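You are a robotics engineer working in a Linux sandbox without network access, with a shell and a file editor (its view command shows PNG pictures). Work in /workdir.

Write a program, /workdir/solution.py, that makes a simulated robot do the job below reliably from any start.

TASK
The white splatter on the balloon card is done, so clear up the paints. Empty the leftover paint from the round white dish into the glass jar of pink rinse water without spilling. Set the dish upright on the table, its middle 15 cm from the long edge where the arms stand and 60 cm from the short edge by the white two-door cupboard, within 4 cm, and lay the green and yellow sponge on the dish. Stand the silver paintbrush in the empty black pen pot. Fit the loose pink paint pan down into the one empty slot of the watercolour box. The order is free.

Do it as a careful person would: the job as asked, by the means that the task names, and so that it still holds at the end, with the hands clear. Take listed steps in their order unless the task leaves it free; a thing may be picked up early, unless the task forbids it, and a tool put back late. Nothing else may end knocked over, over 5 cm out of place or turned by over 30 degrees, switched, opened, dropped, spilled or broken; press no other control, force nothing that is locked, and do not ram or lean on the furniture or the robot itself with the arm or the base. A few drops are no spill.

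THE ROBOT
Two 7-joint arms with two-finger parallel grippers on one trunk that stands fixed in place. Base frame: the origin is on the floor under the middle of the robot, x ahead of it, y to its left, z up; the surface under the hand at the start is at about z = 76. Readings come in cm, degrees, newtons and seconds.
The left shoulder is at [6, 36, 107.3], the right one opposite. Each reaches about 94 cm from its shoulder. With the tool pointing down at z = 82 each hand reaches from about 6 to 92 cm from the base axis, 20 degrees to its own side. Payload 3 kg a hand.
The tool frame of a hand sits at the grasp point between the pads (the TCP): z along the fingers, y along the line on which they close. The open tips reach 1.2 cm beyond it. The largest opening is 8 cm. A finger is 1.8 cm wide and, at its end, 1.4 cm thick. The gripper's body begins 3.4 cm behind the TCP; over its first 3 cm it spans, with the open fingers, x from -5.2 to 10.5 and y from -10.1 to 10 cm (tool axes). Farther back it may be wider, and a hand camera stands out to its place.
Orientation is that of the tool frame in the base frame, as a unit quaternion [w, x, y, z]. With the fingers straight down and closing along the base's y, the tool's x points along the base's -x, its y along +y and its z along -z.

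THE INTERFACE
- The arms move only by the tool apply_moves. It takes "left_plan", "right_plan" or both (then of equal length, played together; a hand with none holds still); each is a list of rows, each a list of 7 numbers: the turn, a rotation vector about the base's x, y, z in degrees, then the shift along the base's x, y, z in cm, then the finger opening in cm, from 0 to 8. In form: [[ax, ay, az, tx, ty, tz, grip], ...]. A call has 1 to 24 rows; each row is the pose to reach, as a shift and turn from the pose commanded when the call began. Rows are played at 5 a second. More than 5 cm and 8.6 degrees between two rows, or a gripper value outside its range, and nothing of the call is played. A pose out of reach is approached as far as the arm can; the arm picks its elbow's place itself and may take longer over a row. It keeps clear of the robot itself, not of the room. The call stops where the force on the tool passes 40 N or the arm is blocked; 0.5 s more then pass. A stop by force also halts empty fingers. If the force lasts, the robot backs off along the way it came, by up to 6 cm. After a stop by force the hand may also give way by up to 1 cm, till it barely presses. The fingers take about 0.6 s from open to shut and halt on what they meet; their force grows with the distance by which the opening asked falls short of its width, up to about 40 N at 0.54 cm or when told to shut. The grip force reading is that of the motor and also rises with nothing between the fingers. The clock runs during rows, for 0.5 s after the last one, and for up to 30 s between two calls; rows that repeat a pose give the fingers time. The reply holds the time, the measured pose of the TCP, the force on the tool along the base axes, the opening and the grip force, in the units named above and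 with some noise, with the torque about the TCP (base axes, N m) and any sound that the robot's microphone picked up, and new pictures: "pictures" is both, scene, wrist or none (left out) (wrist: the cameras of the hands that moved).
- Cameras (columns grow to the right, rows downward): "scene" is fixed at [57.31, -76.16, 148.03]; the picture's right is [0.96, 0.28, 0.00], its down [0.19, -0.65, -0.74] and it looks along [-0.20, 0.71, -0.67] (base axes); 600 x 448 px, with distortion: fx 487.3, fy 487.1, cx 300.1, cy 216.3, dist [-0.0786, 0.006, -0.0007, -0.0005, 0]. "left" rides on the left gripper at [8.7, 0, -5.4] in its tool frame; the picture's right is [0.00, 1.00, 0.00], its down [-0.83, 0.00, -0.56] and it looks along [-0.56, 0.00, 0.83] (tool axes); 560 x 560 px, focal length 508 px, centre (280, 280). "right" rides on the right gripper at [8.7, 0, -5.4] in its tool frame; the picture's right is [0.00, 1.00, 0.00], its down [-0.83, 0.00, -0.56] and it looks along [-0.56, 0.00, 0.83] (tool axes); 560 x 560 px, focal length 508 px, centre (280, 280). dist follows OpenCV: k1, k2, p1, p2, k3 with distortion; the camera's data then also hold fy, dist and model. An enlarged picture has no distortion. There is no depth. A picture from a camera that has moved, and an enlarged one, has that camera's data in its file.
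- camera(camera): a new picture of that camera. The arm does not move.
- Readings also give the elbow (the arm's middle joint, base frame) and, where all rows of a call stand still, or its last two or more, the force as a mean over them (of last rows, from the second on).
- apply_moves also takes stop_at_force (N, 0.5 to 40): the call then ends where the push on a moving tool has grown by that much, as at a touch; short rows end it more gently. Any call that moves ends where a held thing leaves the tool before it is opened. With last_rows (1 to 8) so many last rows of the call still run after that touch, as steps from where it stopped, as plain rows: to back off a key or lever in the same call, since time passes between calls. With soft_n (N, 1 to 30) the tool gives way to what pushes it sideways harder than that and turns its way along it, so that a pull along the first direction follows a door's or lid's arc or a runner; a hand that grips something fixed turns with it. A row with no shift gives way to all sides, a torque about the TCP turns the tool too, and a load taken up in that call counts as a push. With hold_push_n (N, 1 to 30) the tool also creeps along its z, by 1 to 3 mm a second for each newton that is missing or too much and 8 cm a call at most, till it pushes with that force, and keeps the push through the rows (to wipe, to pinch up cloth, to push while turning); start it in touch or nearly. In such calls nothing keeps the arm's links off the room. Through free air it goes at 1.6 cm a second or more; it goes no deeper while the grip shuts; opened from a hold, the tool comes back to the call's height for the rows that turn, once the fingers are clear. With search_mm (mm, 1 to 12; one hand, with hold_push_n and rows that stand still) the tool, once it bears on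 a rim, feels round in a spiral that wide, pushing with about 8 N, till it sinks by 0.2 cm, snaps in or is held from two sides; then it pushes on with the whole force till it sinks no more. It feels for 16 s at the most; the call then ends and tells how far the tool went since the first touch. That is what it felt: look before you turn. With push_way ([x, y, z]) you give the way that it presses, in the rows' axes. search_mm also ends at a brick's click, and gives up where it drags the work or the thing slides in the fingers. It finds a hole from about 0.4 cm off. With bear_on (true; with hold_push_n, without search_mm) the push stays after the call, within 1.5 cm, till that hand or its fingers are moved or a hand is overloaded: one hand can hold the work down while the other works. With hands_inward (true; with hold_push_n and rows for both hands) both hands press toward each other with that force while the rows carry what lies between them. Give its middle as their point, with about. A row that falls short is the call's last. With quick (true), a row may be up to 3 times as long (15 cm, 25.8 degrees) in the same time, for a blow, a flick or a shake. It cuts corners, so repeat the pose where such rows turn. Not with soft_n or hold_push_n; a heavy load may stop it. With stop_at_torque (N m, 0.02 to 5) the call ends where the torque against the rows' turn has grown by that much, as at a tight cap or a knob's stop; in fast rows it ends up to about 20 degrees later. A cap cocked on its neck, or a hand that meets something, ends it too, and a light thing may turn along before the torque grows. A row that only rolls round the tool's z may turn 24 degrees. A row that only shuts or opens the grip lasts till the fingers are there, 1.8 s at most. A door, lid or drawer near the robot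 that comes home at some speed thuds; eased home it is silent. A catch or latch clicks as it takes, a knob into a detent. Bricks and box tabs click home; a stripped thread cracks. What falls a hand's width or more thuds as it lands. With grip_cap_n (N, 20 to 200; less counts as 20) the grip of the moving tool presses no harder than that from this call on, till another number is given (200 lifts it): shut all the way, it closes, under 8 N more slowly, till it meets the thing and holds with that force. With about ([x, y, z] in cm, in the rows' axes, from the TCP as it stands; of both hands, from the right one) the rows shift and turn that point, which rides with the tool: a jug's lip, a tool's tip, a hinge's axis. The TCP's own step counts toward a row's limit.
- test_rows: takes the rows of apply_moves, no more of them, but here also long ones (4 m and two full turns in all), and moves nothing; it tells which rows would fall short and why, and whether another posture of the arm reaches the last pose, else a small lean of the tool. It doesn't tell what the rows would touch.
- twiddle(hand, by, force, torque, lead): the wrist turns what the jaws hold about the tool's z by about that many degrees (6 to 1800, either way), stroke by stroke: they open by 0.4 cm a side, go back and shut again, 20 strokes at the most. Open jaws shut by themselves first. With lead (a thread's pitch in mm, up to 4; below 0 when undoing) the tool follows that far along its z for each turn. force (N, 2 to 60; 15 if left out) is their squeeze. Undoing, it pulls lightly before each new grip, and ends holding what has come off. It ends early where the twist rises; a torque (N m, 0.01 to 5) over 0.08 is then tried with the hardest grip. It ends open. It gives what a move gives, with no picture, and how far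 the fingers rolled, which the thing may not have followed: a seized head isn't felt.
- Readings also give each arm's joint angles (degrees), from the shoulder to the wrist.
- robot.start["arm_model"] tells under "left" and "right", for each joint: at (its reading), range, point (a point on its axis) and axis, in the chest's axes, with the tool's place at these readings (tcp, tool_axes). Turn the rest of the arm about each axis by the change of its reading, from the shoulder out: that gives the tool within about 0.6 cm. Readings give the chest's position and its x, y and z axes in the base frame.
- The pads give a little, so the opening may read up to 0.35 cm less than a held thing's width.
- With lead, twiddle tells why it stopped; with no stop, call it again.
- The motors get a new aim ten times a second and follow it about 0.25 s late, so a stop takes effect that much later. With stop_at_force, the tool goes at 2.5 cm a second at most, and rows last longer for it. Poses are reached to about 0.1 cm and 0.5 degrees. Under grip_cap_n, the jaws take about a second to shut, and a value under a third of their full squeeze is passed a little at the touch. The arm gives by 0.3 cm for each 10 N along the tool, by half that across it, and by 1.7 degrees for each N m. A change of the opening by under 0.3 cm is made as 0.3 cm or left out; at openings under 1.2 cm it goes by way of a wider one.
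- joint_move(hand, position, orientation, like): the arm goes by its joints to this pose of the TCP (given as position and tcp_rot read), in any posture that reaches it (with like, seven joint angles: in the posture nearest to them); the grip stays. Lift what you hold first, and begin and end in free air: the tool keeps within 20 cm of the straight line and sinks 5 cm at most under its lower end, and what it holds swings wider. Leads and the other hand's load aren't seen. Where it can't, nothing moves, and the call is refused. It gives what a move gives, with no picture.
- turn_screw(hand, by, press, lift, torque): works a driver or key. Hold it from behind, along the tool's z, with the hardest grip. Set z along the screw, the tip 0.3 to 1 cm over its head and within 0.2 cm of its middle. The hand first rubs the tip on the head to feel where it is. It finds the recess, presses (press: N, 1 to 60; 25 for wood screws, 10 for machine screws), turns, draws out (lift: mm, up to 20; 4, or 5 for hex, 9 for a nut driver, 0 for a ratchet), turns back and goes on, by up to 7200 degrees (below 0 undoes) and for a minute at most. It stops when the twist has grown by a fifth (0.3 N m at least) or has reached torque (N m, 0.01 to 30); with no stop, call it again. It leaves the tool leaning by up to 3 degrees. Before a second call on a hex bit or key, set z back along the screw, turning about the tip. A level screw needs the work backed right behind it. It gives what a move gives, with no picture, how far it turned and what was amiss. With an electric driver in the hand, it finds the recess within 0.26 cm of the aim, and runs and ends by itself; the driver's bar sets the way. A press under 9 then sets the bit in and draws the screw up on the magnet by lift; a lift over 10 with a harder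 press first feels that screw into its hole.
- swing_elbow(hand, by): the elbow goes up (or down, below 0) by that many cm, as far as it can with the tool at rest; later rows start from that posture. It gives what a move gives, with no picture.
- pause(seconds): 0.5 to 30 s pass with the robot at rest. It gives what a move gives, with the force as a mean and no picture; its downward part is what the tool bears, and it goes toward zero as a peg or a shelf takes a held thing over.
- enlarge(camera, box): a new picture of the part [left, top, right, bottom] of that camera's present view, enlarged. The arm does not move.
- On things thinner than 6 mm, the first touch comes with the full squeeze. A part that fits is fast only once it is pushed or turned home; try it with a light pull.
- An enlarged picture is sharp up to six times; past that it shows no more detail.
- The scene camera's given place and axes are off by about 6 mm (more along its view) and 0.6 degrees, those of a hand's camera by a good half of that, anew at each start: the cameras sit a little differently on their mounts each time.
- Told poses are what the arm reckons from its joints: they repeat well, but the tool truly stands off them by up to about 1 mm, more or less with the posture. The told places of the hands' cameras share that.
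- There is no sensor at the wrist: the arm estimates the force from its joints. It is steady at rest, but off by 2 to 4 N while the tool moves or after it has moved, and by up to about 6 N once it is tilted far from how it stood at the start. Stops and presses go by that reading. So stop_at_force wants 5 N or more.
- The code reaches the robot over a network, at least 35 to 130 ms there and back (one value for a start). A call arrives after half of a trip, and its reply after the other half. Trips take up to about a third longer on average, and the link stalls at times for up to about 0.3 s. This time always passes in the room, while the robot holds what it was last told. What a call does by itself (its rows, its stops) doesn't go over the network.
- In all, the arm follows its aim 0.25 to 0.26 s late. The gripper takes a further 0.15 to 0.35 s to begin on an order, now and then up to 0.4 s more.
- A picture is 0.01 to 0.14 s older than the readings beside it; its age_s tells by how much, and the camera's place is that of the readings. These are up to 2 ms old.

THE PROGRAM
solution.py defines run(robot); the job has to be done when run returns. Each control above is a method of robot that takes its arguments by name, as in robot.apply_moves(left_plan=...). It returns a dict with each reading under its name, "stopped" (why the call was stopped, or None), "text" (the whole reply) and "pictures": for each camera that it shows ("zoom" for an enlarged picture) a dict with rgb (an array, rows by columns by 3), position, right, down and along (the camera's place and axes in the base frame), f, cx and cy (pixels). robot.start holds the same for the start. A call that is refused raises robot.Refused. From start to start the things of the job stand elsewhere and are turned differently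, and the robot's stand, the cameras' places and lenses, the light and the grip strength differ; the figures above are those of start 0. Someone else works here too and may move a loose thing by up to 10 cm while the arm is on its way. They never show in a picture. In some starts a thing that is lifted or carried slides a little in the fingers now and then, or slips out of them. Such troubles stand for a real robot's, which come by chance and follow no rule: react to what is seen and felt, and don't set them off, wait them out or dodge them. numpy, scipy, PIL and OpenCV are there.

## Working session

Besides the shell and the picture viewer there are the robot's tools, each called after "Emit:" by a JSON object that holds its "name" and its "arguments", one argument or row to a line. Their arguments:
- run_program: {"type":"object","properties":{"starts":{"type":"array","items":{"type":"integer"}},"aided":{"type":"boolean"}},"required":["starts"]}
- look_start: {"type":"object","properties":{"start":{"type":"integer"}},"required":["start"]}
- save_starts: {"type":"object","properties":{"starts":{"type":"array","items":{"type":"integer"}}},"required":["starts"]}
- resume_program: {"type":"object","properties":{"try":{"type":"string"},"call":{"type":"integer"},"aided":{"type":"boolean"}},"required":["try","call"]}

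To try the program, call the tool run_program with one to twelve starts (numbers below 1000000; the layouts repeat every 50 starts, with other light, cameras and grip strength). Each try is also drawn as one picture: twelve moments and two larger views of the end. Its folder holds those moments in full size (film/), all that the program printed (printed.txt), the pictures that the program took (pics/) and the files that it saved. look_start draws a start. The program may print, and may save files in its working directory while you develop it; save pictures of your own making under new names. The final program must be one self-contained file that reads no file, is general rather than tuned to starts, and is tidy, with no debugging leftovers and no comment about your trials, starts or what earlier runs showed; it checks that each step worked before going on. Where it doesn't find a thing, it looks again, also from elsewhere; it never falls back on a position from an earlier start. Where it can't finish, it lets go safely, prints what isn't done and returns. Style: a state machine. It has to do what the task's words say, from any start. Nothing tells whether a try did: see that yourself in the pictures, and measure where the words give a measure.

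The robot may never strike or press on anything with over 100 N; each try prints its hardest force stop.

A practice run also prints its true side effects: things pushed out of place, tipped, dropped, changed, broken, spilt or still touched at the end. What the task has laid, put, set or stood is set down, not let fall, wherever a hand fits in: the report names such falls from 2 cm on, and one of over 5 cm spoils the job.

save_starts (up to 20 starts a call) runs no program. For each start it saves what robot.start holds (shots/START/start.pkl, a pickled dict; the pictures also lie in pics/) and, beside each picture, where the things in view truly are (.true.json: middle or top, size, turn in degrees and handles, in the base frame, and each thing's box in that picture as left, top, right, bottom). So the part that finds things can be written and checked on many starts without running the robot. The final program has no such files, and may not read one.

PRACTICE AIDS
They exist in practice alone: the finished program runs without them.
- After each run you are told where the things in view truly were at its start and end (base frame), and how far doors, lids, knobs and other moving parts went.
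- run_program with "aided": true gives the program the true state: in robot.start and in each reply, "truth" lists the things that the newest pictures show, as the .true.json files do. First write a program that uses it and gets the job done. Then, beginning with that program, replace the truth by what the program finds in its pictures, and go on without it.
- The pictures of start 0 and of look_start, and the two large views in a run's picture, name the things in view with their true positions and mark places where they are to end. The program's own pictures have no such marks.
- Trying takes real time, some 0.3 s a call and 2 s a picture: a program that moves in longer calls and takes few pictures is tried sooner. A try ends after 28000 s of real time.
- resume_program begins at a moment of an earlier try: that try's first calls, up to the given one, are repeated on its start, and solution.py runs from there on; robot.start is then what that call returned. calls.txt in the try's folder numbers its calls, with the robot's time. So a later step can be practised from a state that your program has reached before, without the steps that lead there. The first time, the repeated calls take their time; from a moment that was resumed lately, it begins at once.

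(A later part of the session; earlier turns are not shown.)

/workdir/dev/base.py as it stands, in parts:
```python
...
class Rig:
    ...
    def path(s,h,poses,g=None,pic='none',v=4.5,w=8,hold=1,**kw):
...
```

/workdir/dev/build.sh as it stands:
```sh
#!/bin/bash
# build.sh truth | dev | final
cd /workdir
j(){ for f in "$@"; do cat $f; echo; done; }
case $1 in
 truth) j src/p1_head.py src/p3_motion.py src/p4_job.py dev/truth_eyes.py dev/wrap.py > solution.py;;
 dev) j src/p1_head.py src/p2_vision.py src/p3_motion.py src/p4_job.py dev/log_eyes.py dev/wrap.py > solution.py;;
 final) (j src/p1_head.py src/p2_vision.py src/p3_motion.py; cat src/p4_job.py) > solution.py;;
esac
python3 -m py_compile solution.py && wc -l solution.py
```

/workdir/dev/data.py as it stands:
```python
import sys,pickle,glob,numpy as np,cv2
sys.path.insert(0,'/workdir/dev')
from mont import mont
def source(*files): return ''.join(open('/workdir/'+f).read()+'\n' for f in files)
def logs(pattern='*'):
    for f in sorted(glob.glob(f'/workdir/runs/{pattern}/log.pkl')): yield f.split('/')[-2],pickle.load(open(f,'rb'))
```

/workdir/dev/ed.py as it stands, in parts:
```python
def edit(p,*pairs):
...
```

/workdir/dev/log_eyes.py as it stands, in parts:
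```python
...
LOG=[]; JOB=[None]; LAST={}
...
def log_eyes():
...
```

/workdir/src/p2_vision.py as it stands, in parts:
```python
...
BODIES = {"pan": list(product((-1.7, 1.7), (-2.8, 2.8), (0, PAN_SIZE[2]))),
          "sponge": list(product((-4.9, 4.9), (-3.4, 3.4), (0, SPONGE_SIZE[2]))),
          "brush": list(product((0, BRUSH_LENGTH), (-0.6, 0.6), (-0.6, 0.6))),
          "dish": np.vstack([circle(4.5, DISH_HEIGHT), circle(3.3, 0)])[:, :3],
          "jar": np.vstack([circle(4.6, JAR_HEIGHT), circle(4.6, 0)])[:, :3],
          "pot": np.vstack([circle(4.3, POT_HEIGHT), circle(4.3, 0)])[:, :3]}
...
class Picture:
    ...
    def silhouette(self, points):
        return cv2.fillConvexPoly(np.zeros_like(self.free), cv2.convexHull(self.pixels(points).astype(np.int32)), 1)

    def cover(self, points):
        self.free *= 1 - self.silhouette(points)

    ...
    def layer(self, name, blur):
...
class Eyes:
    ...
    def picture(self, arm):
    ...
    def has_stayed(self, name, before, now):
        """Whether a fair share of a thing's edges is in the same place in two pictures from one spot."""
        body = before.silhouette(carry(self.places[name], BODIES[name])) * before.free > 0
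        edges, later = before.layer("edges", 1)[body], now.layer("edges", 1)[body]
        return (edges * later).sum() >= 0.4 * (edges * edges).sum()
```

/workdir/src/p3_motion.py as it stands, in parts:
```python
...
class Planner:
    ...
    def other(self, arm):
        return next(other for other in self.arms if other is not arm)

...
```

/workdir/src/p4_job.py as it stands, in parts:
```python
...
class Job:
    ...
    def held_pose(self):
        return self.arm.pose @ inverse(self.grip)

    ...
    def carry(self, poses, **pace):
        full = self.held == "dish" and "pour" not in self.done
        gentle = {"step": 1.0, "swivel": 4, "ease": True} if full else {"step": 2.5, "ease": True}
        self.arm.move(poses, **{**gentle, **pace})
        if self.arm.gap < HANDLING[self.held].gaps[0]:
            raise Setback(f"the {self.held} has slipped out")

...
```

```bash
cd /workdir && sed -n 1,330p src/p4_job.py
```

```text
# ======================================================================== the job

# How a thing is handled: the finger openings before and in the grip, the finger gaps that mean it
# is held, the level on which it is carried, and where the hand's camera can see past it.
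Handling = namedtuple("Handling", "opening squeeze gaps level window")
HANDLING = {
    "pan": Handling(7.6, 0.0, (3.0, 5.8), TABLE_Z + 7.5, (0.2, -0.2)),
    "dish": Handling(2.6, 0.0, (0.12, 0.9), TABLE_Z + 14, (0.0, -0.27)),
    "sponge": Handling(8.0, 5.0, (4.5, 6.3), TABLE_Z + 14, (0.0, -0.25)),
    "brush": Handling(3.0, 0.0, (0.4, 1.5), TABLE_Z + 14, (0.27, 0.0)),
}
# A way to handle a thing: its pose at the start, the tool's pose on it, and its pose on the target.
Move = namedtuple("Move", "start grip end")

HOVER, CLOSE_UP = 14.0, 4.0
# Points of the table to look down on, as (arm, x, y).
SURVEY = [("left", 36, 50), ("left", 36, 14), ("left", 64, 24), ("right", 36, -24), ("right", 66, -14)]
SEARCH = [(None, x, y) for x in (30, 48, 66) for y in (60, 36, 12, -12, -36)]
BRUSH_GRIP, BRUSH_LEAN, BRUSH_FOOT = 13.4, 26.0, 2.2
POUR_TILTS = (0, 14, 30, 48, 65, 82, 100)
ATTEMPTS = 5
CHORES = {"pan": "fit the pink pan into its slot",
          "pour": "empty the dish into the jar",
          "dish": "set the dish at its place",
          "sponge": "lay the sponge on the dish",
          "brush": "stand the brush in the pot"}


def grips_of(name, place):
    """Ways to take a thing that lies at place, as (cost, its pose, the tool's pose on it)."""
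    if name == "pan":
        for flip, crosswise, lean in product((0, 180), (0, 90), (25, 30, 19, 34, 8, -5)):
            grip = turn(Z, crosswise) @ frame(-0.012 * lean, 0, 0, 180) @ leaning(-lean)
            cost = abs(lean - 25) / 6 + crosswise / 60
            yield cost, place @ turn(Z, flip), raised(grip, 0.55 - lowest_fingertip(grip, 0))
    elif name == "dish":
        for yaw, side in product(range(0, 360, 20), (-1, 1)):
            grip = shift(0, 4.0 * side, 2.55) @ leaning(3, -DISH_WALL_SLOPE * side)
            yield 0, frame(*place_of(place), yaw), grip
    elif name == "sponge":
        for flip, lean in product((0, 180), (0, -12, -24, 10)):
            yield abs(lean + 3) / 15, place @ turn(Z, flip), shift(z=2.3) @ leaning(lean)
    else:
        for lean, roll in product((10, 0, 17), (0, -15, 15)):
            tool = place @ frame(BRUSH_GRIP, 0, 0, 180) @ leaning(lean, roll)
            tool = raised(tool, max(0.0, TABLE_Z + 0.12 - lowest_fingertip(tool, 3.0)))
            if difference(tool, place @ shift(BRUSH_GRIP))[0] < 0.95:
                yield abs(lean - 10) / 12 + abs(roll) / 10, place, inverse(place) @ tool


def lowest_fingertip(tool, opening):
    return carry(tool, list(product((-0.9, 0.9), (-opening / 2 - 1, opening / 2 + 1), (1.2,))))[:, 2].min()


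def sighting(tool, point, window):
    """The tool, shifted on its level so that its camera has the point in the window."""
    camera = tool @ CAMERA
    ray = camera[:3, :3] @ (*window, 1)
    hit = place_of(camera) + ray * (point[2] - camera[2, 3]) / min(ray[2], -0.3)
    return shift(*(point - hit)[:2]) @ tool


def transfers(name, move, target, sight_z):
    """Routes that lift a held thing, swing it to where its camera sees the target, and bring it over."""
    end = target @ move.end
    lifted, above = (at_height(pose, HANDLING[name].level) @ move.grip for pose in (move.start, end))
    lookout = sighting(above, place_of(at_height(target, sight_z)), HANDLING[name].window)
    least = wrap(yaw_of(end) - yaw_of(move.start))
    for yaw_turn in (least, least - np.copysign(360, least)):
        if abs(yaw_turn) < 270:
            yield abs(yaw_turn) / 200, [lifted, *swing(lifted, lookout, yaw_turn), above]


def routes_onto(name, start, grip, target, ends, sight_z=TABLE_Z):
    """Routes that put a held thing down at one of the ends, given as (cost, pose in the target's frame)."""
    for cost, end in ends:
        move = Move(start, grip, end)
        for turning, poses in transfers(name, move, target, sight_z):
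            there = target @ end @ grip
            yield Route(cost + turning, [*poses, there, backed(there, 8)], move)


def any_yaw(z=0.0):
    return [(0, frame(0, 0, z, yaw)) for yaw in range(0, 360, 20)]


def pouring(spout, tilt):
    """The dish tilted over a jar; spout is the middle of the jar's mouth, with x towards the lip."""
    sine, cosine = np.sin(np.radians(tilt)), np.cos(np.radians(tilt))
    lip = shift(-0.3, 0, 1.3 + max(0.0, DISH_HEIGHT * cosine - 1.5 * sine, 0.03 * (tilt - 65)))
    return spout @ lip @ turn(Y, tilt) @ shift(-DISH_RADIUS, 0, -DISH_HEIGHT)


class Job:
    """The state machine. Each state is a method that gives the next state, or None at the end."""

    def __init__(self, robot):
        self.link = Link(robot)
        self.arms = {name: Arm(self.link, name) for name in ("left", "right")}
        self.planner = Planner(list(self.arms.values()))
        self.places, self.lost = {}, {}
        self.eyes = Eyes(self.link, self.places)
        self.done = set()
        self.counts = Counter()
        self.chore = "survey"
        self.arm = self.held = self.grip = self.watched = self.goal = None

    def run(self):
        state = self.survey
        while state:
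            try:
                state = state()
            except Setback as setback:
                print(f"{self.chore}: {setback}")
                state = self.recover if self.count("setback") <= 5 * ATTEMPTS else None
        for chore, words in CHORES.items():
            if chore not in self.done:
                print("Not done:", words)

    def count(self, *event):
        self.counts[event] += 1
        return self.counts[event]

    # ---- states

    def survey(self):
        pictures = [self.overview(x, y, side) for side, x, y in SURVEY]
        for name in MODELS:
            if name != "brush" or "box" in self.places:
                self.eyes.scan(filter(None, pictures), name)
        return self.choose

    def choose(self):
        firsts = {"pan": self.take_pan, "pour": self.take_dish, "dish": self.take_dish,
                  "sponge": self.take_sponge, "brush": self.take_brush}
        needs = {"dish": "pour", "sponge": "dish"}
        for chore in CHORES:
            ready = chore not in needs or needs[chore] in self.done
            if ready and chore not in self.done and self.count(chore) <= ATTEMPTS:
                self.chore = chore
                return firsts[chore]
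        self.chore = "inspect"
        return self.inspect if self.count("inspect") <= 3 else self.park

    def take_pan(self):
        self.need("corner", "box")
        if self.counts["insert",] and self.sees("box", self.eyes.pan_is_seated, 26):
            self.done.add("pan")
            return self.choose
        self.need("pan")
        return self.fit_pan if self.take("pan", self.pan_routes) else self.take_pan

    def fit_pan(self):
        self.bring_to("box", self.pan_routes)
        if not self.insert_pan():
            if self.count("jam") % 4 == 0:
                raise Setback("the pan does not go into the slot")
            return self.fit_pan
        self.let_go(6.6)
        return self.check_pan

    def check_pan(self):
        if not self.eyes.pan_is_seated(self.eyes.picture(self.arm)):
            raise Setback("the pan is not down in its slot")
        self.done.add("pan")
        return self.choose

    def take_dish(self):
        self.need("corner", "jar", "sponge")
        if self.places["sponge"][2, 3] > TABLE_Z + 1 or not self.choose_goal():
            self.relay("sponge")
            if not self.choose_goal():
                raise Setback("there is no room at the dish's place")
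        self.need("dish")
        if "pour" in self.done:
            return self.set_dish if self.take("dish", self.dish_routes) else self.take_dish
        return self.pour if self.take("dish", self.pour_routes) else self.take_dish

    def pour(self):
        end = self.bring_to("jar", self.pour_routes).end
        spout = self.places["jar"] @ end
        poses = [pouring(spout, tilt) @ self.grip for tilt in POUR_TILTS]
        self.carry([at_height(pouring(spout, 0), HANDLING["dish"].level) @ self.grip, poses[0]])
        try:
            for pose in poses[1:]:
                if not self.stays("jar"):
                    return self.pour
                self.carry([pose], swivel=2.5, ease=False)
            self.link.call("pause", seconds=3)
        finally:
            nearest = int(np.argmin([difference(pose, self.arm.pose)[1] for pose in poses]))
            self.arm.follow(poses[nearest::-1], swivel=5)
        self.check_hold()
        self.done.add("pour")
        self.chore = "dish"
        return self.set_dish

    def set_dish(self):
        if not self.choose_goal():
            raise Setback("there is no room at the dish's place")
        self.put_down(self.dish_routes, self.goal)
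        return self.check_dish

    def check_dish(self):
        picture = self.overview(*self.goal[:2, 3], self.arm.name, 28)
        if picture is None or not self.eyes.find(picture, "dish") or not self.is_at_goal("dish"):
            raise Setback("the dish is not at its place")
        if not self.eyes.dish_is_empty(picture) and self.count("pour again") == 1:
            self.done.remove("pour")
            raise Setback("paint is left in the dish")
        self.done.add("dish")
        return self.choose

    def take_sponge(self):
        self.need("dish", "sponge")
        self.confirm_dish()
        return self.lay_sponge if self.take("sponge", self.sponge_routes) else self.take_sponge

    def lay_sponge(self):
        end = self.bring_to("dish", self.sponge_routes).end
        self.confirm_dish()
        if not self.set_down(self.places["dish"] @ end, onto="dish"):
            return self.lay_sponge
        if not self.eyes.sponge_is_laid(self.eyes.picture(self.arm)):
            raise Setback("the sponge is not on the dish")
        self.done.add("sponge")
        return self.choose

    def take_brush(self):
        self.need("corner", "box", "pot", "brush")
        return self.stand_brush if self.take("brush", self.brush_routes) else self.take_brush

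    def stand_brush(self):
        end = self.bring_to("pot", self.brush_routes).end
        place = self.places["pot"] @ end
        entry = shift(*(self.places["pot"] - place)[:2, 3], POT_HEIGHT - 1.5) @ place
        if not self.set_down(place, onto="pot", entry=entry):
            return self.stand_brush
        if not self.eyes.brush_is_stood(self.eyes.picture(self.arm)):
            raise Setback("the brush is not in the pot")
        self.done.add("brush")
        return self.choose

    def inspect(self):
        """Look once more at all that was done; what no longer holds is done again."""
        checks = {"brush": ("pot", lambda picture: self.eyes.find(picture, "pot") and self.eyes.brush_is_stood(picture)),
                  "pan": ("box", self.eyes.pan_is_seated),
                  "sponge": ("dish", lambda picture: self.eyes.sponge_is_laid(picture) and self.is_at_goal("sponge"))}
        undone = [chore for chore, (name, check) in checks.items() if chore in self.done and not self.sees(name, check)]
        for chore in undone:
            print(f"inspect: the {chore} is not where it was put")
            for name in ("sponge", "dish") if chore == "sponge" else (chore,):
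                self.done.discard(name)
                self.forget(name)
        return self.choose if undone else self.park

    def recover(self):
        if self.held:
            self.link.call("pause", seconds=1)
            self.put_back()
        if self.arm:
            self.back_off()
        self.forget("dish" if self.chore == "pour" else self.chore)
        return self.choose

    def park(self):
        self.planner.travel(self.arm, self.arm.parked, self.obstacles())
        return None

    # ---- what is where

    def obstacles(self, but=None):
        corner = self.places.get("corner")
        x, y, doubt = (*corner[:2, 3], 0) if corner is not None else (23, 62, 6)
        prisms = [Prism(frame(x + (x0 + x1) / 2, y + (y0 + y1) / 2, 0), ((x1 - x0) / 2, (y1 - y0) / 2), doubt,
                        TABLE_Z + z0, TABLE_Z + z1) for x0, x1, y0, y1, z0, z1 in KEEP_OUT]
        shapes = {"jar": (shift(), (0, 0), JAR_RADIUS, JAR_HEIGHT),
                  "pot": (shift(), (0, 0), *((10, 22) if self.counts["let go", "pot"] else (POT_RADIUS, POT_HEIGHT))),
                  "dish": (shift(), (0, 0), DISH_RADIUS, DISH_HEIGHT),
                  "sponge": (shift(), np.divide(SPONGE_SIZE[:2], 2), 0, SPONGE_SIZE[2]),
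                  "pan": (shift(), np.divide(PAN_SIZE[:2], 2), 0, PAN_SIZE[2]),
                  "brush": (shift(BRUSH_LENGTH / 2), (BRUSH_LENGTH / 2, 0), 0.5, 2.75),
                  "box": (shift(*BOX_MIDDLE), BOX_HALF, 0, -0.3)}
        for name, (middle, half, radius, height) in shapes.items():
            if name in self.places and name != but and name not in self.done & {"pan", "brush"}:
                place = self.places[name]
                prisms.append(Prism(upright(place @ middle), half, radius, TABLE_Z, place[2, 3] + height))
        return prisms

    def room_at(self, points, but):
        """Level distance from the points to the nearest thing."""
        points = np.column_stack([np.asarray(points)[:, :2], np.full(len(points), TABLE_Z + 0.1)])
        return distance_to_prisms(points, self.obstacles(but)).min()

    def is_at_goal(self, name):
        return apart(self.places[name], self.places["corner"] @ shift(*DISH_GOAL)) < 3.2

    def confirm_dish(self):
        if not self.is_at_goal("dish"):
            self.done.discard("dish")
            raise Setback("the dish has been moved")

    def choose_goal(self):
        """Pick the spot nearest to the dish's place that has room for dish and sponge; False if none has."""
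        middle = self.places["corner"] @ shift(*DISH_GOAL)
        for off, room in ((0, 6.2), (1.2, 6.2), (2.2, 6.2), (2.2, 4.8)):
            spots = [middle @ turn(Z, angle) @ shift(off) for angle in range(0, 360, 45)]
            rooms = [self.room_at([place_of(spot)], "dish") for spot in spots]
            if max(rooms) > room:
                self.goal = spots[int(np.argmax(rooms))]
                return True
        return False

    def free_spots(self, name, near):
        """Poses on the open table for a thing, clear of the dish's place, the nearest first."""
        corner = self.places["corner"]
        middle = shift(BRUSH_LENGTH / 2) if name == "brush" else shift()
        lying = shift(z=0.25) @ turn(Y, -1.5) if name == "brush" else shift()
        spots = [corner @ frame(x, y, 0, yaw) @ inverse(middle) @ lying
                 for x in range(12, 41, 4) for y in range(-96, -39, 4) for yaw in range(0, 360, 45)]
        spots.sort(key=lambda spot: apart(spot @ middle, near) + self.planner.random.uniform(0, 6))
        goal = place_of(corner @ shift(*DISH_GOAL))
        for spot in spots:
            outline = carry(spot, np.outer(np.linspace(0, 2, 7), place_of(middle)))
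            if (self.room_at(outline, name) > (3.5 if name == "brush" else 8) and outline[:, 0].min() > corner[0, 3] + 6
                    and np.linalg.norm(outline - goal, axis=1).min() > 12):
                yield spot

    # ---- looking
```

```bash
cd /workdir && sed -n 330,620p src/p4_job.py
```

```text
    def overview(self, x, y, side=None, distance=50.0):
        """A picture of a point of the table from above, or None if no hand gets there."""
        routes = []
        for yaw, tilt in product(range(0, 360, 30), (0, 10, -10, 20, 30)):
            camera = frame(x, y, TABLE_Z, yaw) @ leaning(tilt - CAMERA_PITCH) @ CAMERA
            camera[:3, 3] = (x, y, TABLE_Z) - distance * camera[:3, 2]
            routes.append(Route(abs(tilt) / 6, [camera @ inverse(CAMERA)], None))
        if not self.begin(self.planner.choose(routes, self.obstacles(), 8.0, self.arms.get(side))):
            return None
        if self.arm.opening < 8:
            self.arm.set_fingers(8.0)
        return self.eyes.picture(self.arm)

    def sees(self, name, check, distance=46.0):
        """Whether a check holds over a thing, from this distance or else from a little farther."""
        for farther in (0, 9):
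            self.need(name)
            picture = self.overview(*self.places[name][:2, 3], None, distance + farther)
            if picture is not None and check(picture):
                return True
        return False

    def forget(self, name):
        if name in self.places:
            self.lost[name] = self.places.pop(name)

    def need(self, *names):
        """Search the table until these things are found, beginning where they were lost."""
        for name in names:
            spots = [(None, *self.lost[name][:2, 3])] if name in self.lost else []
            for side, x, y in spots + SURVEY + SEARCH:
                if name not in self.places:
                    self.eyes.scan(filter(None, [self.overview(x, y, side)]), name)
            if name not in self.places:
                raise Setback(f"cannot find the {name}")

    def look_at(self, name, doubt=0.4):
        """Update a thing's place from the working hand's camera; tells whether it was seen."""
        picture = self.eyes.picture(self.arm)
        if self.held:
            picture.cover(carry(self.held_pose(), BODIES[self.held]))
        return name == "box" and self.eyes.find_slot(picture, doubt) or self.eyes.find(picture, name)

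    def watch(self):
        """Take a new picture with the idle hand; gives the one before."""
        before, self.watched = self.watched, self.eyes.picture(self.planner.other(self.arm))
        return before

    def stays(self, target):
        """Whether the target, hidden from the working hand, is still in place as the idle hand sees it."""
        if self.eyes.has_stayed(target, self.watch(), self.watched) or self.count("alarm", target) > 3:
            return True
        print(f"{self.chore}: the {target} may have been moved")
        return False

    # ---- routes

    def pan_routes(self, start, grip):
        by_its_ends = abs(grip[1, 1]) > 0.9 and grip[0, 2] > 0.2
        ends = [(0, shift(z=-0.45))] if by_its_ends else []
        return routes_onto("pan", start, grip, self.places["box"], ends, TABLE_Z + BOX_HEIGHT)

    def pour_routes(self, start, grip):
        jar = self.places["jar"]
        for yaw_turn in range(-120, 121, 30):
            end = frame(0, 0, JAR_HEIGHT, yaw_of(start) + yaw_turn - yaw_of(jar))
            tilted = [pouring(jar @ end, tilt) @ grip for tilt in POUR_TILTS[::2]]
            turning, poses = next(transfers("dish", Move(start, grip, end), jar, TABLE_Z + JAR_HEIGHT))
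            poses[-1] = at_height(pouring(jar @ end, 0), HANDLING["dish"].level) @ grip
            yield Route(turning, [*poses, *tilted], Move(start, grip, end))

    def dish_routes(self, start, grip):
        return routes_onto("dish", start, grip, self.goal, any_yaw())

    def sponge_routes(self, start, grip):
        return routes_onto("sponge", start, grip, self.places["dish"], any_yaw(DISH_HEIGHT), TABLE_Z + DISH_HEIGHT)

    def brush_routes(self, start, grip):
        standing = shift(-BRUSH_FOOT) @ turn(Y, BRUSH_LEAN - 90)
        ends = [(abs(roll) / 25, foot @ standing @ turn(X, roll)) for _, foot in any_yaw(POT_FLOOR + 0.1) for roll in (0, -25, 25)]
        return routes_onto("brush", start, grip, self.places["pot"], ends, TABLE_Z + POT_HEIGHT)

    def plans_to_take(self, name, routes_from):
        routes = []
        for cost, start, grip in grips_of(name, self.places[name]):
            reach = [backed(start @ grip, HOVER), start @ grip]
            routes += [Route(cost + route.cost, reach + route.poses, route.note) for route in routes_from(start, grip)]
        return self.planner.choose(routes, self.obstacles(name), HANDLING[name].opening) if routes else []

    def route_from_here(self, routes_from):
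        """The best route for the held thing that the arm can follow, or None."""
        here = self.arm.pose
        routes = [route._replace(poses=[here, *route.poses]) for route in routes_from(self.held_pose(), self.grip)]
        plans = routes and self.planner.choose(routes, self.obstacles(self.held), self.arm.gap, self.arm, True)
        return next((plan.route for plan in plans[:8] if self.arm.can_follow(plan.route.poses[1:])), None)

    # ---- handling

    def begin(self, plans):
        """Bring an arm to the beginning of the best plan that it can follow, with the other arm parked."""
        for plan in plans[:6]:
            self.arm, other = plan.arm, self.planner.other(plan.arm)
            if (self.planner.travel(other, other.parked, self.obstacles())
                    and self.planner.travel(plan.arm, plan.joints, self.obstacles())
                    and (len(plan.route.poses) == 1 or plan.arm.can_follow(plan.route.poses[1:]))):
                return plan
        return None

    def take(self, name, routes_from, may_relay=True):
        """Pick a thing up in a grip that suits its route; False if it had to be laid elsewhere first."""
        handling = HANDLING[name]
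        for _ in range(4):
            plan = self.begin(self.plans_to_take(name, routes_from))
            if not plan:
                if not may_relay or self.count("relay", name) > 3:
                    raise Setback(f"no arm can handle the {name} where it lies")
                self.relay(name, routes_from)
                return False
            if self.arm.opening != handling.opening:
                self.arm.set_fingers(handling.opening)
            self.places[name] = plan.route.note.start
            if self.close_in(name, plan.route.note.grip):
                break
        else:
            raise Setback(f"the {name} does not stay where it was seen")
        self.arm.set_fingers(handling.squeeze)
        self.link.call("pause", seconds=0.5)
        self.held, self.grip = name, inverse(self.places[name]) @ self.arm.pose
        self.carry([raised(self.arm.pose, 3)], step=0.8)
        self.check_hold()
        return True

    def close_in(self, name, grip):
        """Bring the open fingers round a thing, looking on the way; False if it is no longer there."""
        for distance, tolerance in ((CLOSE_UP, 2.5), (0.0, 1.2)):
            before = self.places[name]
            seen = self.look_at(name)
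            far, angle = difference(before @ grip, self.places[name] @ grip)
            if not seen or far > tolerance or angle > 15:
                print(f"{self.chore}: the {name} is not where it was seen")
                self.back_off()
                if not seen:
                    self.forget(name)
                    self.need(name)
                return False
            tool = self.places[name] @ grip
            if distance:
                self.arm.move([backed(tool, distance)], step=2.5)
            else:
                self.arm.move([backed(tool, 2.5), tool], step=0.5, stop_at_force=8)
        return True

    def held_pose(self):
        return self.arm.pose @ inverse(self.grip)

    def holds(self):
        """Whether the thing is in the fingers; the soft sponge does not show in their gap."""
        low, high = HANDLING[self.held].gaps
        return low < self.arm.gap < high and (self.held != "sponge" or self.eyes.sponge_is_held(self.arm, self.held_pose()))

    def check_hold(self):
        """Make sure that the thing is still in the fingers, and see how it sits there."""
        if not self.holds():
            raise Setback(f"the {self.held} is not in the fingers")
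        if self.held in HELD_MODELS:
            self.grip = inverse(self.eyes.find_held(self.arm, self.held, self.held_pose())) @ self.arm.pose

    def carry(self, poses, **pace):
        full = self.held == "dish" and "pour" not in self.done
        gentle = {"step": 1.0, "swivel": 4, "ease": True} if full else {"step": 2.5, "ease": True}
        self.arm.move(poses, **{**gentle, **pace})
        if self.arm.gap < HANDLING[self.held].gaps[0]:
            raise Setback(f"the {self.held} has slipped out")

    def bring_to(self, target, routes_from):
        """Carry the held thing to where the target is in sight, following the target if it has moved."""
        for _ in range(4):
            route = self.route_from_here(routes_from)
            if route is None:
                raise Setback(f"the {self.held} cannot be brought to the {target} in this grip")
            self.carry(route.poses[1:5])
            self.check_hold()
            self.watch()
            before = self.places[target]
            if not self.look_at(target):
                self.carry([backed(self.arm.pose @ CAMERA, 16) @ inverse(CAMERA)])
                if not self.look_at(target):
                    self.forget(target)
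                    raise Setback(f"the {target} is no longer where it was")
            elif apart(before, self.places[target]) < 2.5:
                return route.note
        raise Setback(f"the {target} does not stay where it was seen")

    def put_down(self, routes_from, spot):
        """Carry the held thing to a spot of the table and set it down there."""
        route = self.route_from_here(routes_from)
        if route is None:
            raise Setback(f"the {self.held} cannot be set down there in this grip")
        self.carry(route.poses[1:5])
        self.check_hold()
        self.set_down(spot @ route.note.end)

    def set_down(self, place, onto=None, entry=None):
        """Lower the held thing to place until it bears, and let go; False if what it goes onto has moved."""
        entry = raised(place, 5) if entry is None else entry
        self.carry([at_height(entry, HANDLING[self.held].level) @ self.grip])
        for pose in (entry, raised(place, 1.5)):
            if onto and not self.stays(onto):
                return False
            self.arm.move([pose @ self.grip], step=1.5, stop_at_force=10)
        self.arm.follow([raised(place, -0.3 if self.held == "sponge" else -0.9) @ self.grip], step=0.15, stop_at_force=5)
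        if onto and not self.stays(onto):
            return False
        self.count("let go", onto)
        self.places[self.held] = place
        self.let_go(HANDLING[self.held].opening)
        return True

    def let_go(self, opening):
        self.arm.set_fingers(opening)
        self.held = None
        self.arm.move([backed(self.arm.pose, 3)], step=0.6)
        self.arm.move([backed(self.arm.pose, HOVER - 3)])

    def back_off(self):
        """Take an empty hand up, clear of the things."""
        if self.arm.pose[2, 3] < TABLE_Z + HOVER:
            self.arm.follow([backed(self.arm.pose, 4)], step=1)
            self.arm.follow([at_height(self.arm.pose, TABLE_Z + HOVER + 2)])

    def put_back(self):
        """Set the held thing down on the table, where it was taken if it can be; else open the empty fingers."""
        name, was = self.held, self.places[self.held]
        free = was[2, 3] < TABLE_Z + 1 and (name == "brush" or self.room_at([place_of(was)], name) > 5.5)
        for spot in [was] * int(free) + list(islice(self.free_spots(name, self.held_pose()), 12)):
            if self.held and self.holds():
                ends = any_yaw() if name == "dish" else [(0, shift())]
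                try:
                    self.put_down(lambda start, grip: routes_onto(name, start, grip, spot, ends), spot)
                except Setback as setback:
                    print(f"putting the {name} back: {setback}")
        if self.held:
            if self.holds():
                self.arm.follow([at_height(self.arm.pose, TABLE_Z + 1.5)], step=0.5, stop_at_force=6)
            self.places[name], self.held = self.held_pose(), None
            self.forget(name)
            self.arm.set_fingers(HANDLING[name].opening)

    def relay(self, name, onward=None):
        """Lay a thing on a free spot of the table, one from which it can be taken for its onward route."""
        was = self.places[name]
        for spot in islice(self.free_spots(name, shift(46, 0)), 25):
            def routes_from(start, grip):
                return routes_onto(name, start, grip, spot, [(0, shift())])

            self.places[name] = spot
            suitable = onward is None or self.plans_to_take(name, onward)
            self.places[name] = was
            if suitable and self.plans_to_take(name, routes_from):
                self.take(name, routes_from, may_relay=False)
                self.put_down(routes_from, spot)
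                return
        raise Setback(f"there is no spot to lay the {name} on")

    def insert_pan(self):
        """Dip one corner of the pan into the slot, slide it against the walls, and level it on the way down."""
        tilted = turn(Y, -5) @ turn(X, -3)
        self.carry([self.places["box"] @ shift(0.2, -0.2, 1.2) @ self.grip])
        self.check_hold()
        if not self.look_at("box", doubt=0.08):
            return False
        slot = self.places["box"]
        self.count("insert")
        self.arm.move([slot @ shift(0.2, -0.2, 0.7) @ tilted @ self.grip], step=0.4, swivel=2)
        path = [shift(0.2, -0.2, 0.03) @ tilted, shift(-0.15, 0.15, 0.03) @ tilted,
                shift(-0.1, 0.1, -0.2), shift(-0.05, 0.05, -0.42)]
        stopped = self.arm.follow([slot @ pose @ self.grip for pose in path], step=0.06, swivel=1, stop_at_force=10)
        self.check_hold()
        if stopped or self.held_pose()[2, 3] > slot[2, 3] - 0.2:
            self.arm.move([raised(self.arm.pose, 1.5)], step=0.3)
            return False
        return True


def run(robot):
    Job(robot).run()
```

```bash
cd /workdir && cat dev/log_eyes.py dev/wrap.py dev/v.py dev/ed.py; ls; ls runs 2>/dev/null | tail -5
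```

```text
import pickle
LOG=[]; JOB=[None]; LAST={}
NAMES={'pan':'rose paint pan','dish':'mixing dish','jar':'rinsing jar','pot':'pen pot','sponge':'sponge','brush':'round paintbrush','box':'slot of the rose','corner':'craft table'}
MIDS={'pan':(0,0,.55),'dish':(0,0,1.35),'sponge':(0,0,1.6),'brush':(11.05,0,0),'jar':(0,0,5),'pot':(0,0,4.9),'box':(0,0,-1.15)}
def true_mid(name,truth):
    for t in truth or []:
        if t['name'].startswith(NAMES[name]):
            if name=='box' and 'top' in t: return np.array(t['top'])
            if 'centre' in t: return np.array(t['centre'])
def off(name,pose,truth):
    c=true_mid(name,truth) if name in MIDS else None
    return None if c is None or pose is None else (c-carry(pose,MIDS[name])).round(2)
def log_eyes():
    import sys
    _picture=Eyes.picture
    def picture(s,arm):
        call=s.link.call; got=[]
        s.link.call=lambda *a,**k:(got.append(call(*a,**k)),got[-1])[1]
        try: p=_picture(s,arm)
        finally: del s.link.call
        j=JOB[0]; f=sys._getframe(1); by=f.f_code.co_name
        p.entry=dict(mode=by,name=None,pic=got[0]['pictures'][arm.name],tool=arm.pose,gap=arm.gap,arm=arm.name,truth=got[0].get('truth'),call=CALLS[0],
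                     held=j.held and (j.held,j.held_pose()),places=dict(s.places),gains=s.gains[arm.name],notes=[],fits=[])
        LOG.append(p.entry); return p
    Eyes.picture=picture
    _refine=Picture.refine
    def refine(s,model,*a,**k):
        m=_refine(s,model,*a,**k)
        key=[n for d,pre in((MODELS,''),(HELD_MODELS,'h'),({'slot':BESIDE_SLOT,'stand':STANDING_BRUSH},'')) for n,v in((pre+n,v) for n,v in d.items()) if v is model][0]
        if hasattr(s,'entry'): s.entry['fits'].append((key,m.score,m.pose))
        return m
    Picture.refine=refine
    def wrap_(n):
        f=getattr(Eyes,n)
        def g(s,*a):
            if n=='scan': a=(list(a[0]),a[1])
            r=f(s,*a); e=LOG[-1]; name=[x for x in a if isinstance(x,str)]; name=name[0] if name else None
            e['notes'].append((n,name,r)); e['name']=name or e['name']
            if n in('scan','find'):
                if name not in s.places or r is False: print('[no %s #%d]'%(name,len(LOG)-1),end=' ')
                else:
                    d=[q for q in (off(name,s.places[name],p.entry['truth']) for p in (a[0] if n=='scan' else a[:1])) if q is not None]
                    if d and np.linalg.norm(d[0])>1.2: print('[%s %s off %s #%d]'%(n,name,d[0],len(LOG)-1),end=' ')
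            elif n=='find_held':
                d=off(name,r,e['truth'])
                if r is a[2]: print('[no held %s #%d]'%(name,len(LOG)-1),end=' ')
                elif d is not None and np.linalg.norm(d)>1: print('[held %s off %s #%d]'%(name,d,len(LOG)-1),end=' ')
            elif n=='find_slot' and r and e['held']:
                d,b=off('pan',e['held'][1],e['truth']),off('box',s.places['box'],e['truth'])
                if d is not None and b is not None: print('[rel %s]'%(d-b).round(2),end=' ')
            elif not r: print('[%s False #%d]'%(n,len(LOG)-1),end=' ')
            return r
        setattr(Eyes,n,g)
    for n in 'scan find find_held find_slot sponge_is_held pan_is_seated dish_is_empty sponge_is_laid brush_is_stood has_stayed'.split(): wrap_(n)
log_eyes()

import pickle, time, traceback
CALLS=[0]
_call=Link.call
def call(self,control,**kw):
    CALLS[0]+=1
    try: r=_call(self,control,**kw)
    except Refusal as e:
        CALLS[0]-=1; print('   refused',control,kw.get('hand'),np.round(kw.get('position',0)),np.round(kw.get('like',0)),str(e)[-60:]); raise
    if r.get('stopped') and control!='test_rows' and 'as much as was asked' not in r['stopped']: print('   stop @%d'%CALLS[0],control,str(r['stopped'])[:90])
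    for l in r['text'].split('\n'):
        if 'sound' in l.lower() or 'hear' in l.lower(): print('   @%d'%CALLS[0],l[:120])
    return r
Link.call=call
def traced(name):
    f=getattr(Job,name)
    def g(self,*a,**k):
        print('@%d:%s%s'%(CALLS[0],name,'-'+a[0] if a and isinstance(a[0],str) else ''),end=' ')
        return f(self,*a,**k)
    setattr(Job,name,g)
for n in 'take_pan fit_pan take_dish pour set_dish take_sponge lay_sponge take_brush stand_brush inspect recover relay park'.split(): traced(n)
def run(robot):
    t=time.time(); c=time.process_time()
    try: JOB[0]=Job(robot); JOB[0].run()
    finally:
        pickle.dump(LOG,open('log.pkl','wb')); print('calls',CALLS[0],'wall %.0f cpu %.0f'%(time.time()-t,time.process_time()-c))
"""helpers for logs of runs with the real eyes;  python3 dev/v.py RUN [size idx...]"""
import sys,time; sys.path.insert(0,'/workdir/dev')
from data import *
exec(source('src/p1_head.py','src/p2_vision.py','src/p3_motion.py')+open('/workdir/dev/log_eyes.py').read().split('def log_eyes')[0])
np.set_printoptions(precision=2,suppress=True,linewidth=220)
def model_of(k): return {'slot':BESIDE_SLOT,'stand':STANDING_BRUSH}.get(k) or (HELD_MODELS[k[1:]] if k[0]=='h' else MODELS[k])
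def pic(e,held=False):
    p=Picture(e['pic'],e['gains'])
    for s in(-1,1): p.cover(carry(e['tool'],(FINGER+(0,e['gap']/2,0))*(1,s,1)))
    if held and e['held']: p.cover(carry(e['held'][1],BODIES[e['held'][0]]))
    return p
def draw(p,model,pose,im=None,col=(0,255,0)):
    im=(p.rgb.clip(0,1)*255*(0.75+0.25*p.free[...,None])).astype(np.uint8) if im is None else im
    if pose is not None:
        rows=model.outline if len(model.outline)>20 or not model.patches else model.patches[0][0]
        for u in p.project(pose[None],rows)[0][0]:
            if abs(u).max()<2000: cv2.circle(im,(int(u[0]*8),int(u[1]*8)),11,col,-1,cv2.LINE_AA,3)
    return im
def best(e):
    b={}
    for k,s,pose in e['fits']:
        if k not in b or s>b[k][0]: b[k]=(s,pose)
    return b
def show(L,idx,S=400,out='a',tag=''):
    ims=[]
    for i in idx:
        e=L[i]; p=pic(e); im=draw(p,None,None); txt=f"{tag}{i} {e['mode']}"
        for k,(s,pose) in best(e).items():
            if len(best(e))<4 or s>model_of(k).enough: draw(p,model_of(k),pose,im); txt+=f' {k}{s:.2f}'
        cv2.putText(im,txt,(3,22),0,.7,(255,255,0),2); ims.append(cv2.resize(im,(S,S),interpolation=cv2.INTER_AREA))
    if out: mont(ims,min(len(ims),1700//S),f'/workdir/view/{out}.png')
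    return ims
def load(r): return pickle.load(open(f'/workdir/runs/{r}/log.pkl','rb'))
if __name__=='__main__':
    L=load(sys.argv[1])
    if len(sys.argv)==2: print(' '.join(f"{i}@{e['call']}:{e['mode']}/"+','.join(f'{k}{s:.2f}' for k,(s,_) in best(e).items()) for i,e in enumerate(L)))
    else: show(L,range(len(L)) if sys.argv[3]=='all' else map(int,sys.argv[3:]),int(sys.argv[2]))
def edit(p,*pairs):
    p='/workdir/'+p; s=open(p).read()
    for a,b in pairs:
        if isinstance(a,tuple):
            i=s.index(a[0]); k=s.index(a[1],i) if a[1] else len(s); s=s[:i]+b+s[k:]
        else:
            assert s.count(a)==1,(s.count(a),a); s=s.replace(a,b)
    open(p,'w').write(s)
__pycache__
dev
pics
runs
shots
solution.py
src
start0
view
017_start9
018_start11
018_start3
018_start5
018_start9
```

```bash
cd /workdir && cat > /tmp/e.py <<'E'
import sys; sys.path.insert(0,'/workdir/dev')
from ed import edit
edit('src/p2_vision.py',
("* before.free > 0\n","* before.free * now.free > 0\n"),
(">= 0.4 * (edges",">= 0.5 * (edges"))
edit('src/p4_job.py',
('''        """Take a new picture with the idle hand; gives the one before."""
        before, self.watched = self.watched, self.eyes.picture(self.planner.other(self.arm))
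''','''        """Take a new picture with the idle hand; gives the one before."""
        before, self.watched = self.watched, self.eyes.picture(self.planner.other(self.arm))
        self.watched.cover(carry(self.held_pose(), BODIES[self.held]))
'''))
edit('dev/log_eyes.py',
("            elif not r: print(","""            elif n=='has_stayed':
                b=a[1].silhouette(carry(s.places[name],BODIES[name]))*a[1].free*a[2].free>0; u,v=a[1].layer('edges',1)[b],a[2].layer('edges',1)[b]
                q=(u*v).sum()/max((u*u).sum(),1e-6); e['ratio']=q
                if q<.7 or b.sum()<100: print('[stay %s %.2f n%d #%d]'%(name,q,b.sum(),len(LOG)-1),end=' ')
            elif not r: print("""))
E
python3 /tmp/e.py && bash dev/build.sh dev
```

```text
1600 solution.py
```

Emit:
{"name": "run_program", "arguments": {
  "starts": [3,5,9,11],
  "aided": true
}}

```text
start 3: the program ran to its end; ended at 295 s after 183 calls; force stops 0; side effects: none; picture: runs/019_start3/film.png
truly, at the start (base frame, cm): rose paint pan middle [43.5, -18.4, 76.6], turned -131.0 degrees; slot of the rose pan in the watercolour box top [73.6, -5.0, 76.8], turned -60.0 degrees; mixing dish middle [38.5, 0.1, 77.4], turned 134.0 degrees; rinsing jar middle [36.0, 30.1, 81.0], turned -95.0 degrees; craft table top [62.0, -20.0, 76.0], turned -90.0 degrees; round paintbrush middle [62.6, -20.2, 77.7], turned 90.0 degrees; sponge middle [33.0, -17.2, 77.6]; pen pot middle [62.3, 24.6, 80.9], turned -99.0 degrees; cobalt paint pan middle [55.4, 9.9, 77.3], turned -60.0 degrees; ochre paint pan middle [51.7, 7.8, 77.3], turned -60.0 degrees; olive paint pan middle [59.0, 12.0, 77.3], turned -60.0 degrees; crimson paint pan middle [62.7, 14.0, 77.3], turned -60.0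 degrees; violet paint pan middle [58.1, 5.1, 77.4], turned -60.0 degrees; rust paint pan middle [54.4, 3.0, 77.4], turned -60.0 degrees; pine paint pan middle [61.7, 7.2, 77.4], turned -60.0 degrees; balloon card middle [59.6, -18.8, 76.0], turned -90.0 degrees
truly, at the end (base frame, cm): rose paint pan middle [73.4, -5.0, 77.4], turned 119.0 degrees; slot of the rose pan in the watercolour box top [73.4, -5.1, 76.8], turned -61.0 degrees; mixing dish middle [32.7, 5.4, 77.4], turned 135.0 degrees; rinsing jar middle [36.0, 30.1, 81.0], turned -95.0 degrees; craft table top [62.0, -20.0, 76.0], turned -90.0 degrees; round paintbrush middle [61.8, 27.2, 85.3], turned 96.0 degrees; pen pot top [62.3, 24.6, 76.4], turned -99.0 degrees; sponge middle [32.7, 5.4, 80.4]; happy birthday stamp middle [52.5, -67.0, 77.4], turned -86.0 degrees
@21:take_pan @40:fit_pan [rel [-0.06 -0.05 -0.04]] [rel [-0.09 -0.06 -0.02]] @57:take_dish @69:pour @92:set_dish @106:take_sponge @117:lay_sponge @133:take_brush [held brush off [-0.48  0.85 -0.4 ] #42] @146:stand_brush [no held brush #43] @163:inspect @178:park calls 183 wall 391 cpu 32

start 5: the program ran to its end; ended at 369 s after 209 calls; force stops 0; side effects: none; picture: runs/019_start5/film.png
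truly, at the start (base frame, cm): rose paint pan middle [32.0, -19.9, 76.6], turned 44.0 degrees; slot of the rose pan in the watercolour box top [73.6, -5.0, 76.8], turned -60.0 degrees; mixing dish middle [34.7, 1.4, 77.4], turned 61.0 degrees; rinsing jar middle [24.5, 26.1, 81.0], turned 150.0 degrees; craft table top [62.0, -20.0, 76.0], turned -90.0 degrees; round paintbrush middle [62.6, -20.2, 77.7], turned 90.0 degrees; pen pot top [40.8, 30.5, 76.4], turned -10.0 degrees; sponge middle [22.2, -10.8, 77.6]; white paint pan middle [62.6, -11.3, 77.4], turned -60.0 degrees; balloon card middle [59.6, -18.8, 76.0], turned -90.0 degrees; purple paint pan middle [66.2, -9.2, 77.4], turned -60.0 degrees; black paint pan middle [59.8, -6.5, 77.4], turned -60.0 degrees; indigo paint pan middle [63.5, -4.4, 77.4], turned -60.0 degrees; sky blue paint pan middle [69.9, -7.1, 77.4], turned -60.0 degrees; sepia paint pan middle [57.1, -1.7, 77.4], turned -60.0 degrees; pen pot middle [40.8, 30.5, 80.9], turned -10.0 degrees
truly, at the end (base frame, cm): rose paint pan middle [73.1, -5.0, 77.4], turned -61.0 degrees; slot of the rose pan in the watercolour box top [73.1, -5.1, 76.8], turned -61.0 degrees; mixing dish middle [33.1, 4.6, 77.4], turned 59.0 degrees; rinsing jar middle [24.5, 26.1, 81.0], turned 150.0 degrees; craft table top [62.0, -20.0, 76.0], turned -90.0 degrees; round paintbrush middle [40.1, 33.0, 85.3], turned 101.0 degrees; pen pot top [40.8, 30.5, 76.4], turned -10.0 degrees; sponge middle [32.8, 4.6, 80.4]; happy birthday stamp middle [52.5, -67.0, 77.4], turned -86.0 degrees
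@21:take_pan @39:fit_pan [rel [-0.04  0.02 -0.04]] [rel [-0.15 -0.03 -0.17]] @53:fit_pan [rel [-0.05  0.11 -0.09]] [rel [-0.03 -0.04 -0.11]] @69:take_dish @88:pour @111:set_dish @126:take_sponge @146:lay_sponge @162:take_brush @175:stand_brush @192:inspect @204:park calls 209 wall 584 cpu 35

start 9: the program ran to its end; ended at 372 s after 215 calls; force stops 0; side effects: none; picture: runs/019_start9/film.png
truly, at the start (base frame, cm): rose paint pan middle [36.2, -32.8, 76.6], turned -112.0 degrees; slot of the rose pan in the watercolour box top [73.6, 0.0, 76.8], turned -60.0 degrees; mixing dish middle [23.1, -0.6, 77.4], turned -84.0 degrees; rinsing jar middle [22.8, 30.4, 81.0], turned -38.0 degrees; craft table top [62.0, -15.0, 76.0], turned -90.0 degrees; round paintbrush middle [62.6, -15.1, 77.7], turned 90.0 degrees; sponge middle [31.1, -17.5, 77.6]; balloon card middle [59.6, -13.8, 76.0], turned -90.0 degrees; white paint pan middle [62.6, -6.3, 77.4], turned -60.0 degrees; crimson paint pan middle [62.7, 19.1, 77.3], turned -60.0 degrees; olive paint pan middle [59.0, 17.0, 77.3], turned -60.0 degrees; cobalt paint pan middle [55.4, 14.9, 77.3], turned -60.0 degrees; black paint pan middle [59.8, -1.5, 77.4], turned -60.0 degrees; ochre paint pan middle [51.7, 12.8, 77.3], turned -60.0 degrees; purple paint pan middle [66.2, -4.2, 77.4], turned -60.0 degrees; orange paint pan middle [65.4, 14.3, 77.3], turned -60.0 degrees
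truly, at the end (base frame, cm): rose paint pan middle [73.5, 0.1, 77.4], turned -60.0 degrees; slot of the rose pan in the watercolour box top [73.5, 0.0, 76.8], turned -60.0 degrees; mixing dish middle [33.6, 9.6, 77.4], turned -164.0 degrees; rinsing jar middle [22.8, 30.4, 81.0], turned -38.0 degrees; craft table top [62.0, -15.0, 76.0], turned -90.0 degrees; round paintbrush middle [34.1, 40.8, 85.3], turned 141.0 degrees; pen pot top [36.2, 39.2, 76.4], turned -176.0 degrees; sponge middle [33.4, 9.3, 80.4]; happy birthday stamp middle [52.5, -62.0, 77.4], turned -86.0 degrees; pen pot middle [36.2, 39.2, 80.9], turned -176.0 degrees
truly, parts that move: stamp press lid turns from 0 (shut) to 178 (open) degrees: -0.2 at the start, -0.2 to -0.2 on the way, -0.2 at the end
@21:take_pan @39:fit_pan [rel [-0.12  0.04 -0.05]] [rel [-0.1   0.07 -0.14]] @53:fit_pan [rel [-0.1   0.15  0.  ]] [rel [-0.01  0.05  0.08]] @69:take_dish @87:pour @110:set_dish @125:take_sponge @144:lay_sponge @160:take_brush @173:stand_brush [no held brush #49] @190:inspect @209:park calls 215 wall 526 cpu 35

start 11: the program ran to its end; ended at 523 s after 332 calls; force stops 0; side effects: none; picture: runs/019_start11/film.png
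truly, at the start (base frame, cm): rose paint pan middle [47.2, -18.3, 76.6], turned 49.0 degrees; slot of the rose pan in the watercolour box top [73.6, 0.0, 76.8], turned -60.0 degrees; mixing dish middle [33.9, 10.4, 77.4], turned -95.0 degrees; rinsing jar middle [36.6, 46.3, 81.0], turned 7.0 degrees; craft table top [62.0, -15.0, 76.0], turned -90.0 degrees; round paintbrush middle [62.6, -15.2, 77.7], turned 90.0 degrees; sponge middle [36.6, -12.4, 77.6]; balloon card middle [59.6, -13.8, 76.0], turned -90.0 degrees; white paint pan middle [62.6, -6.3, 77.4], turned -60.0 degrees; black paint pan middle [59.8, -1.5, 77.4], turned -60.0 degrees; purple paint pan middle [66.2, -4.2, 77.4], turned -60.0 degrees; indigo paint pan middle [63.5, 0.6, 77.4], turned -60.0 degrees; sepia paint pan middle [57.1, 3.3, 77.4], turned -60.0 degrees; sky blue paint pan middle [69.9, -2.1, 77.4], turned -60.0 degrees; large wash brush middle [76.3, 56.6, 86.3], turned -74.0 degrees; navy paint pan middle [60.8, 5.3, 77.4], turned -60.0 degrees
truly, at the end (base frame, cm): rose paint pan middle [46.9, -18.4, 76.6], turned 49.0 degrees; slot of the rose pan in the watercolour box top [73.6, 0.0, 76.8], turned -60.0 degrees; mixing dish middle [32.4, 9.8, 77.4], turned -95.0 degrees; rinsing jar middle [36.6, 46.3, 81.0], turned 7.0 degrees; craft table top [62.0, -15.0, 76.0], turned -90.0 degrees; round paintbrush middle [35.2, 32.1, 85.3], turned 119.0 degrees; pen pot top [36.3, 29.8, 76.4], turned 47.0 degrees; sponge middle [32.4, 10.1, 80.4]; happy birthday stamp middle [52.5, -62.0, 77.4], turned -86.0 degrees
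truly, parts that move: water mister trigger turns from 0 (shut) to 20 (open) degrees: -0 at the start, -0 to -0 on the way, -0 at the end
@21:take_pan @34:fit_pan pan: the pan cannot be brought to the box in this grip
@34:recover @45:take_pan @61:fit_pan pan: the pan cannot be brought to the box in this grip
@61:recover @72:take_pan @88:fit_pan pan: the pan cannot be brought to the box in this grip
@88:recover @99:take_pan @115:fit_pan pan: the pan cannot be brought to the box in this grip
@115:recover @126:take_pan @142:fit_pan pan: the pan cannot be brought to the box in this grip
@142:recover @153:take_dish @169:pour @192:set_dish @208:take_sponge @219:lay_sponge @235:take_brush @248:stand_brush [no pot #59] [no pot #60] brush: the pot is no longer where it was
@256:recover [held brush off [-0.14 -0.57  0.91] #61] @268:take_brush @289:stand_brush [no held brush #67] [stay pot 0.45 n1694 #72] brush: the pot may have been moved
@302:stand_brush [no held brush #73] [stay pot 0.52 n1736 #78] @318:inspect @326:park Not done: fit the pink pan into its slot
calls 332 wall 570 cpu 52
```

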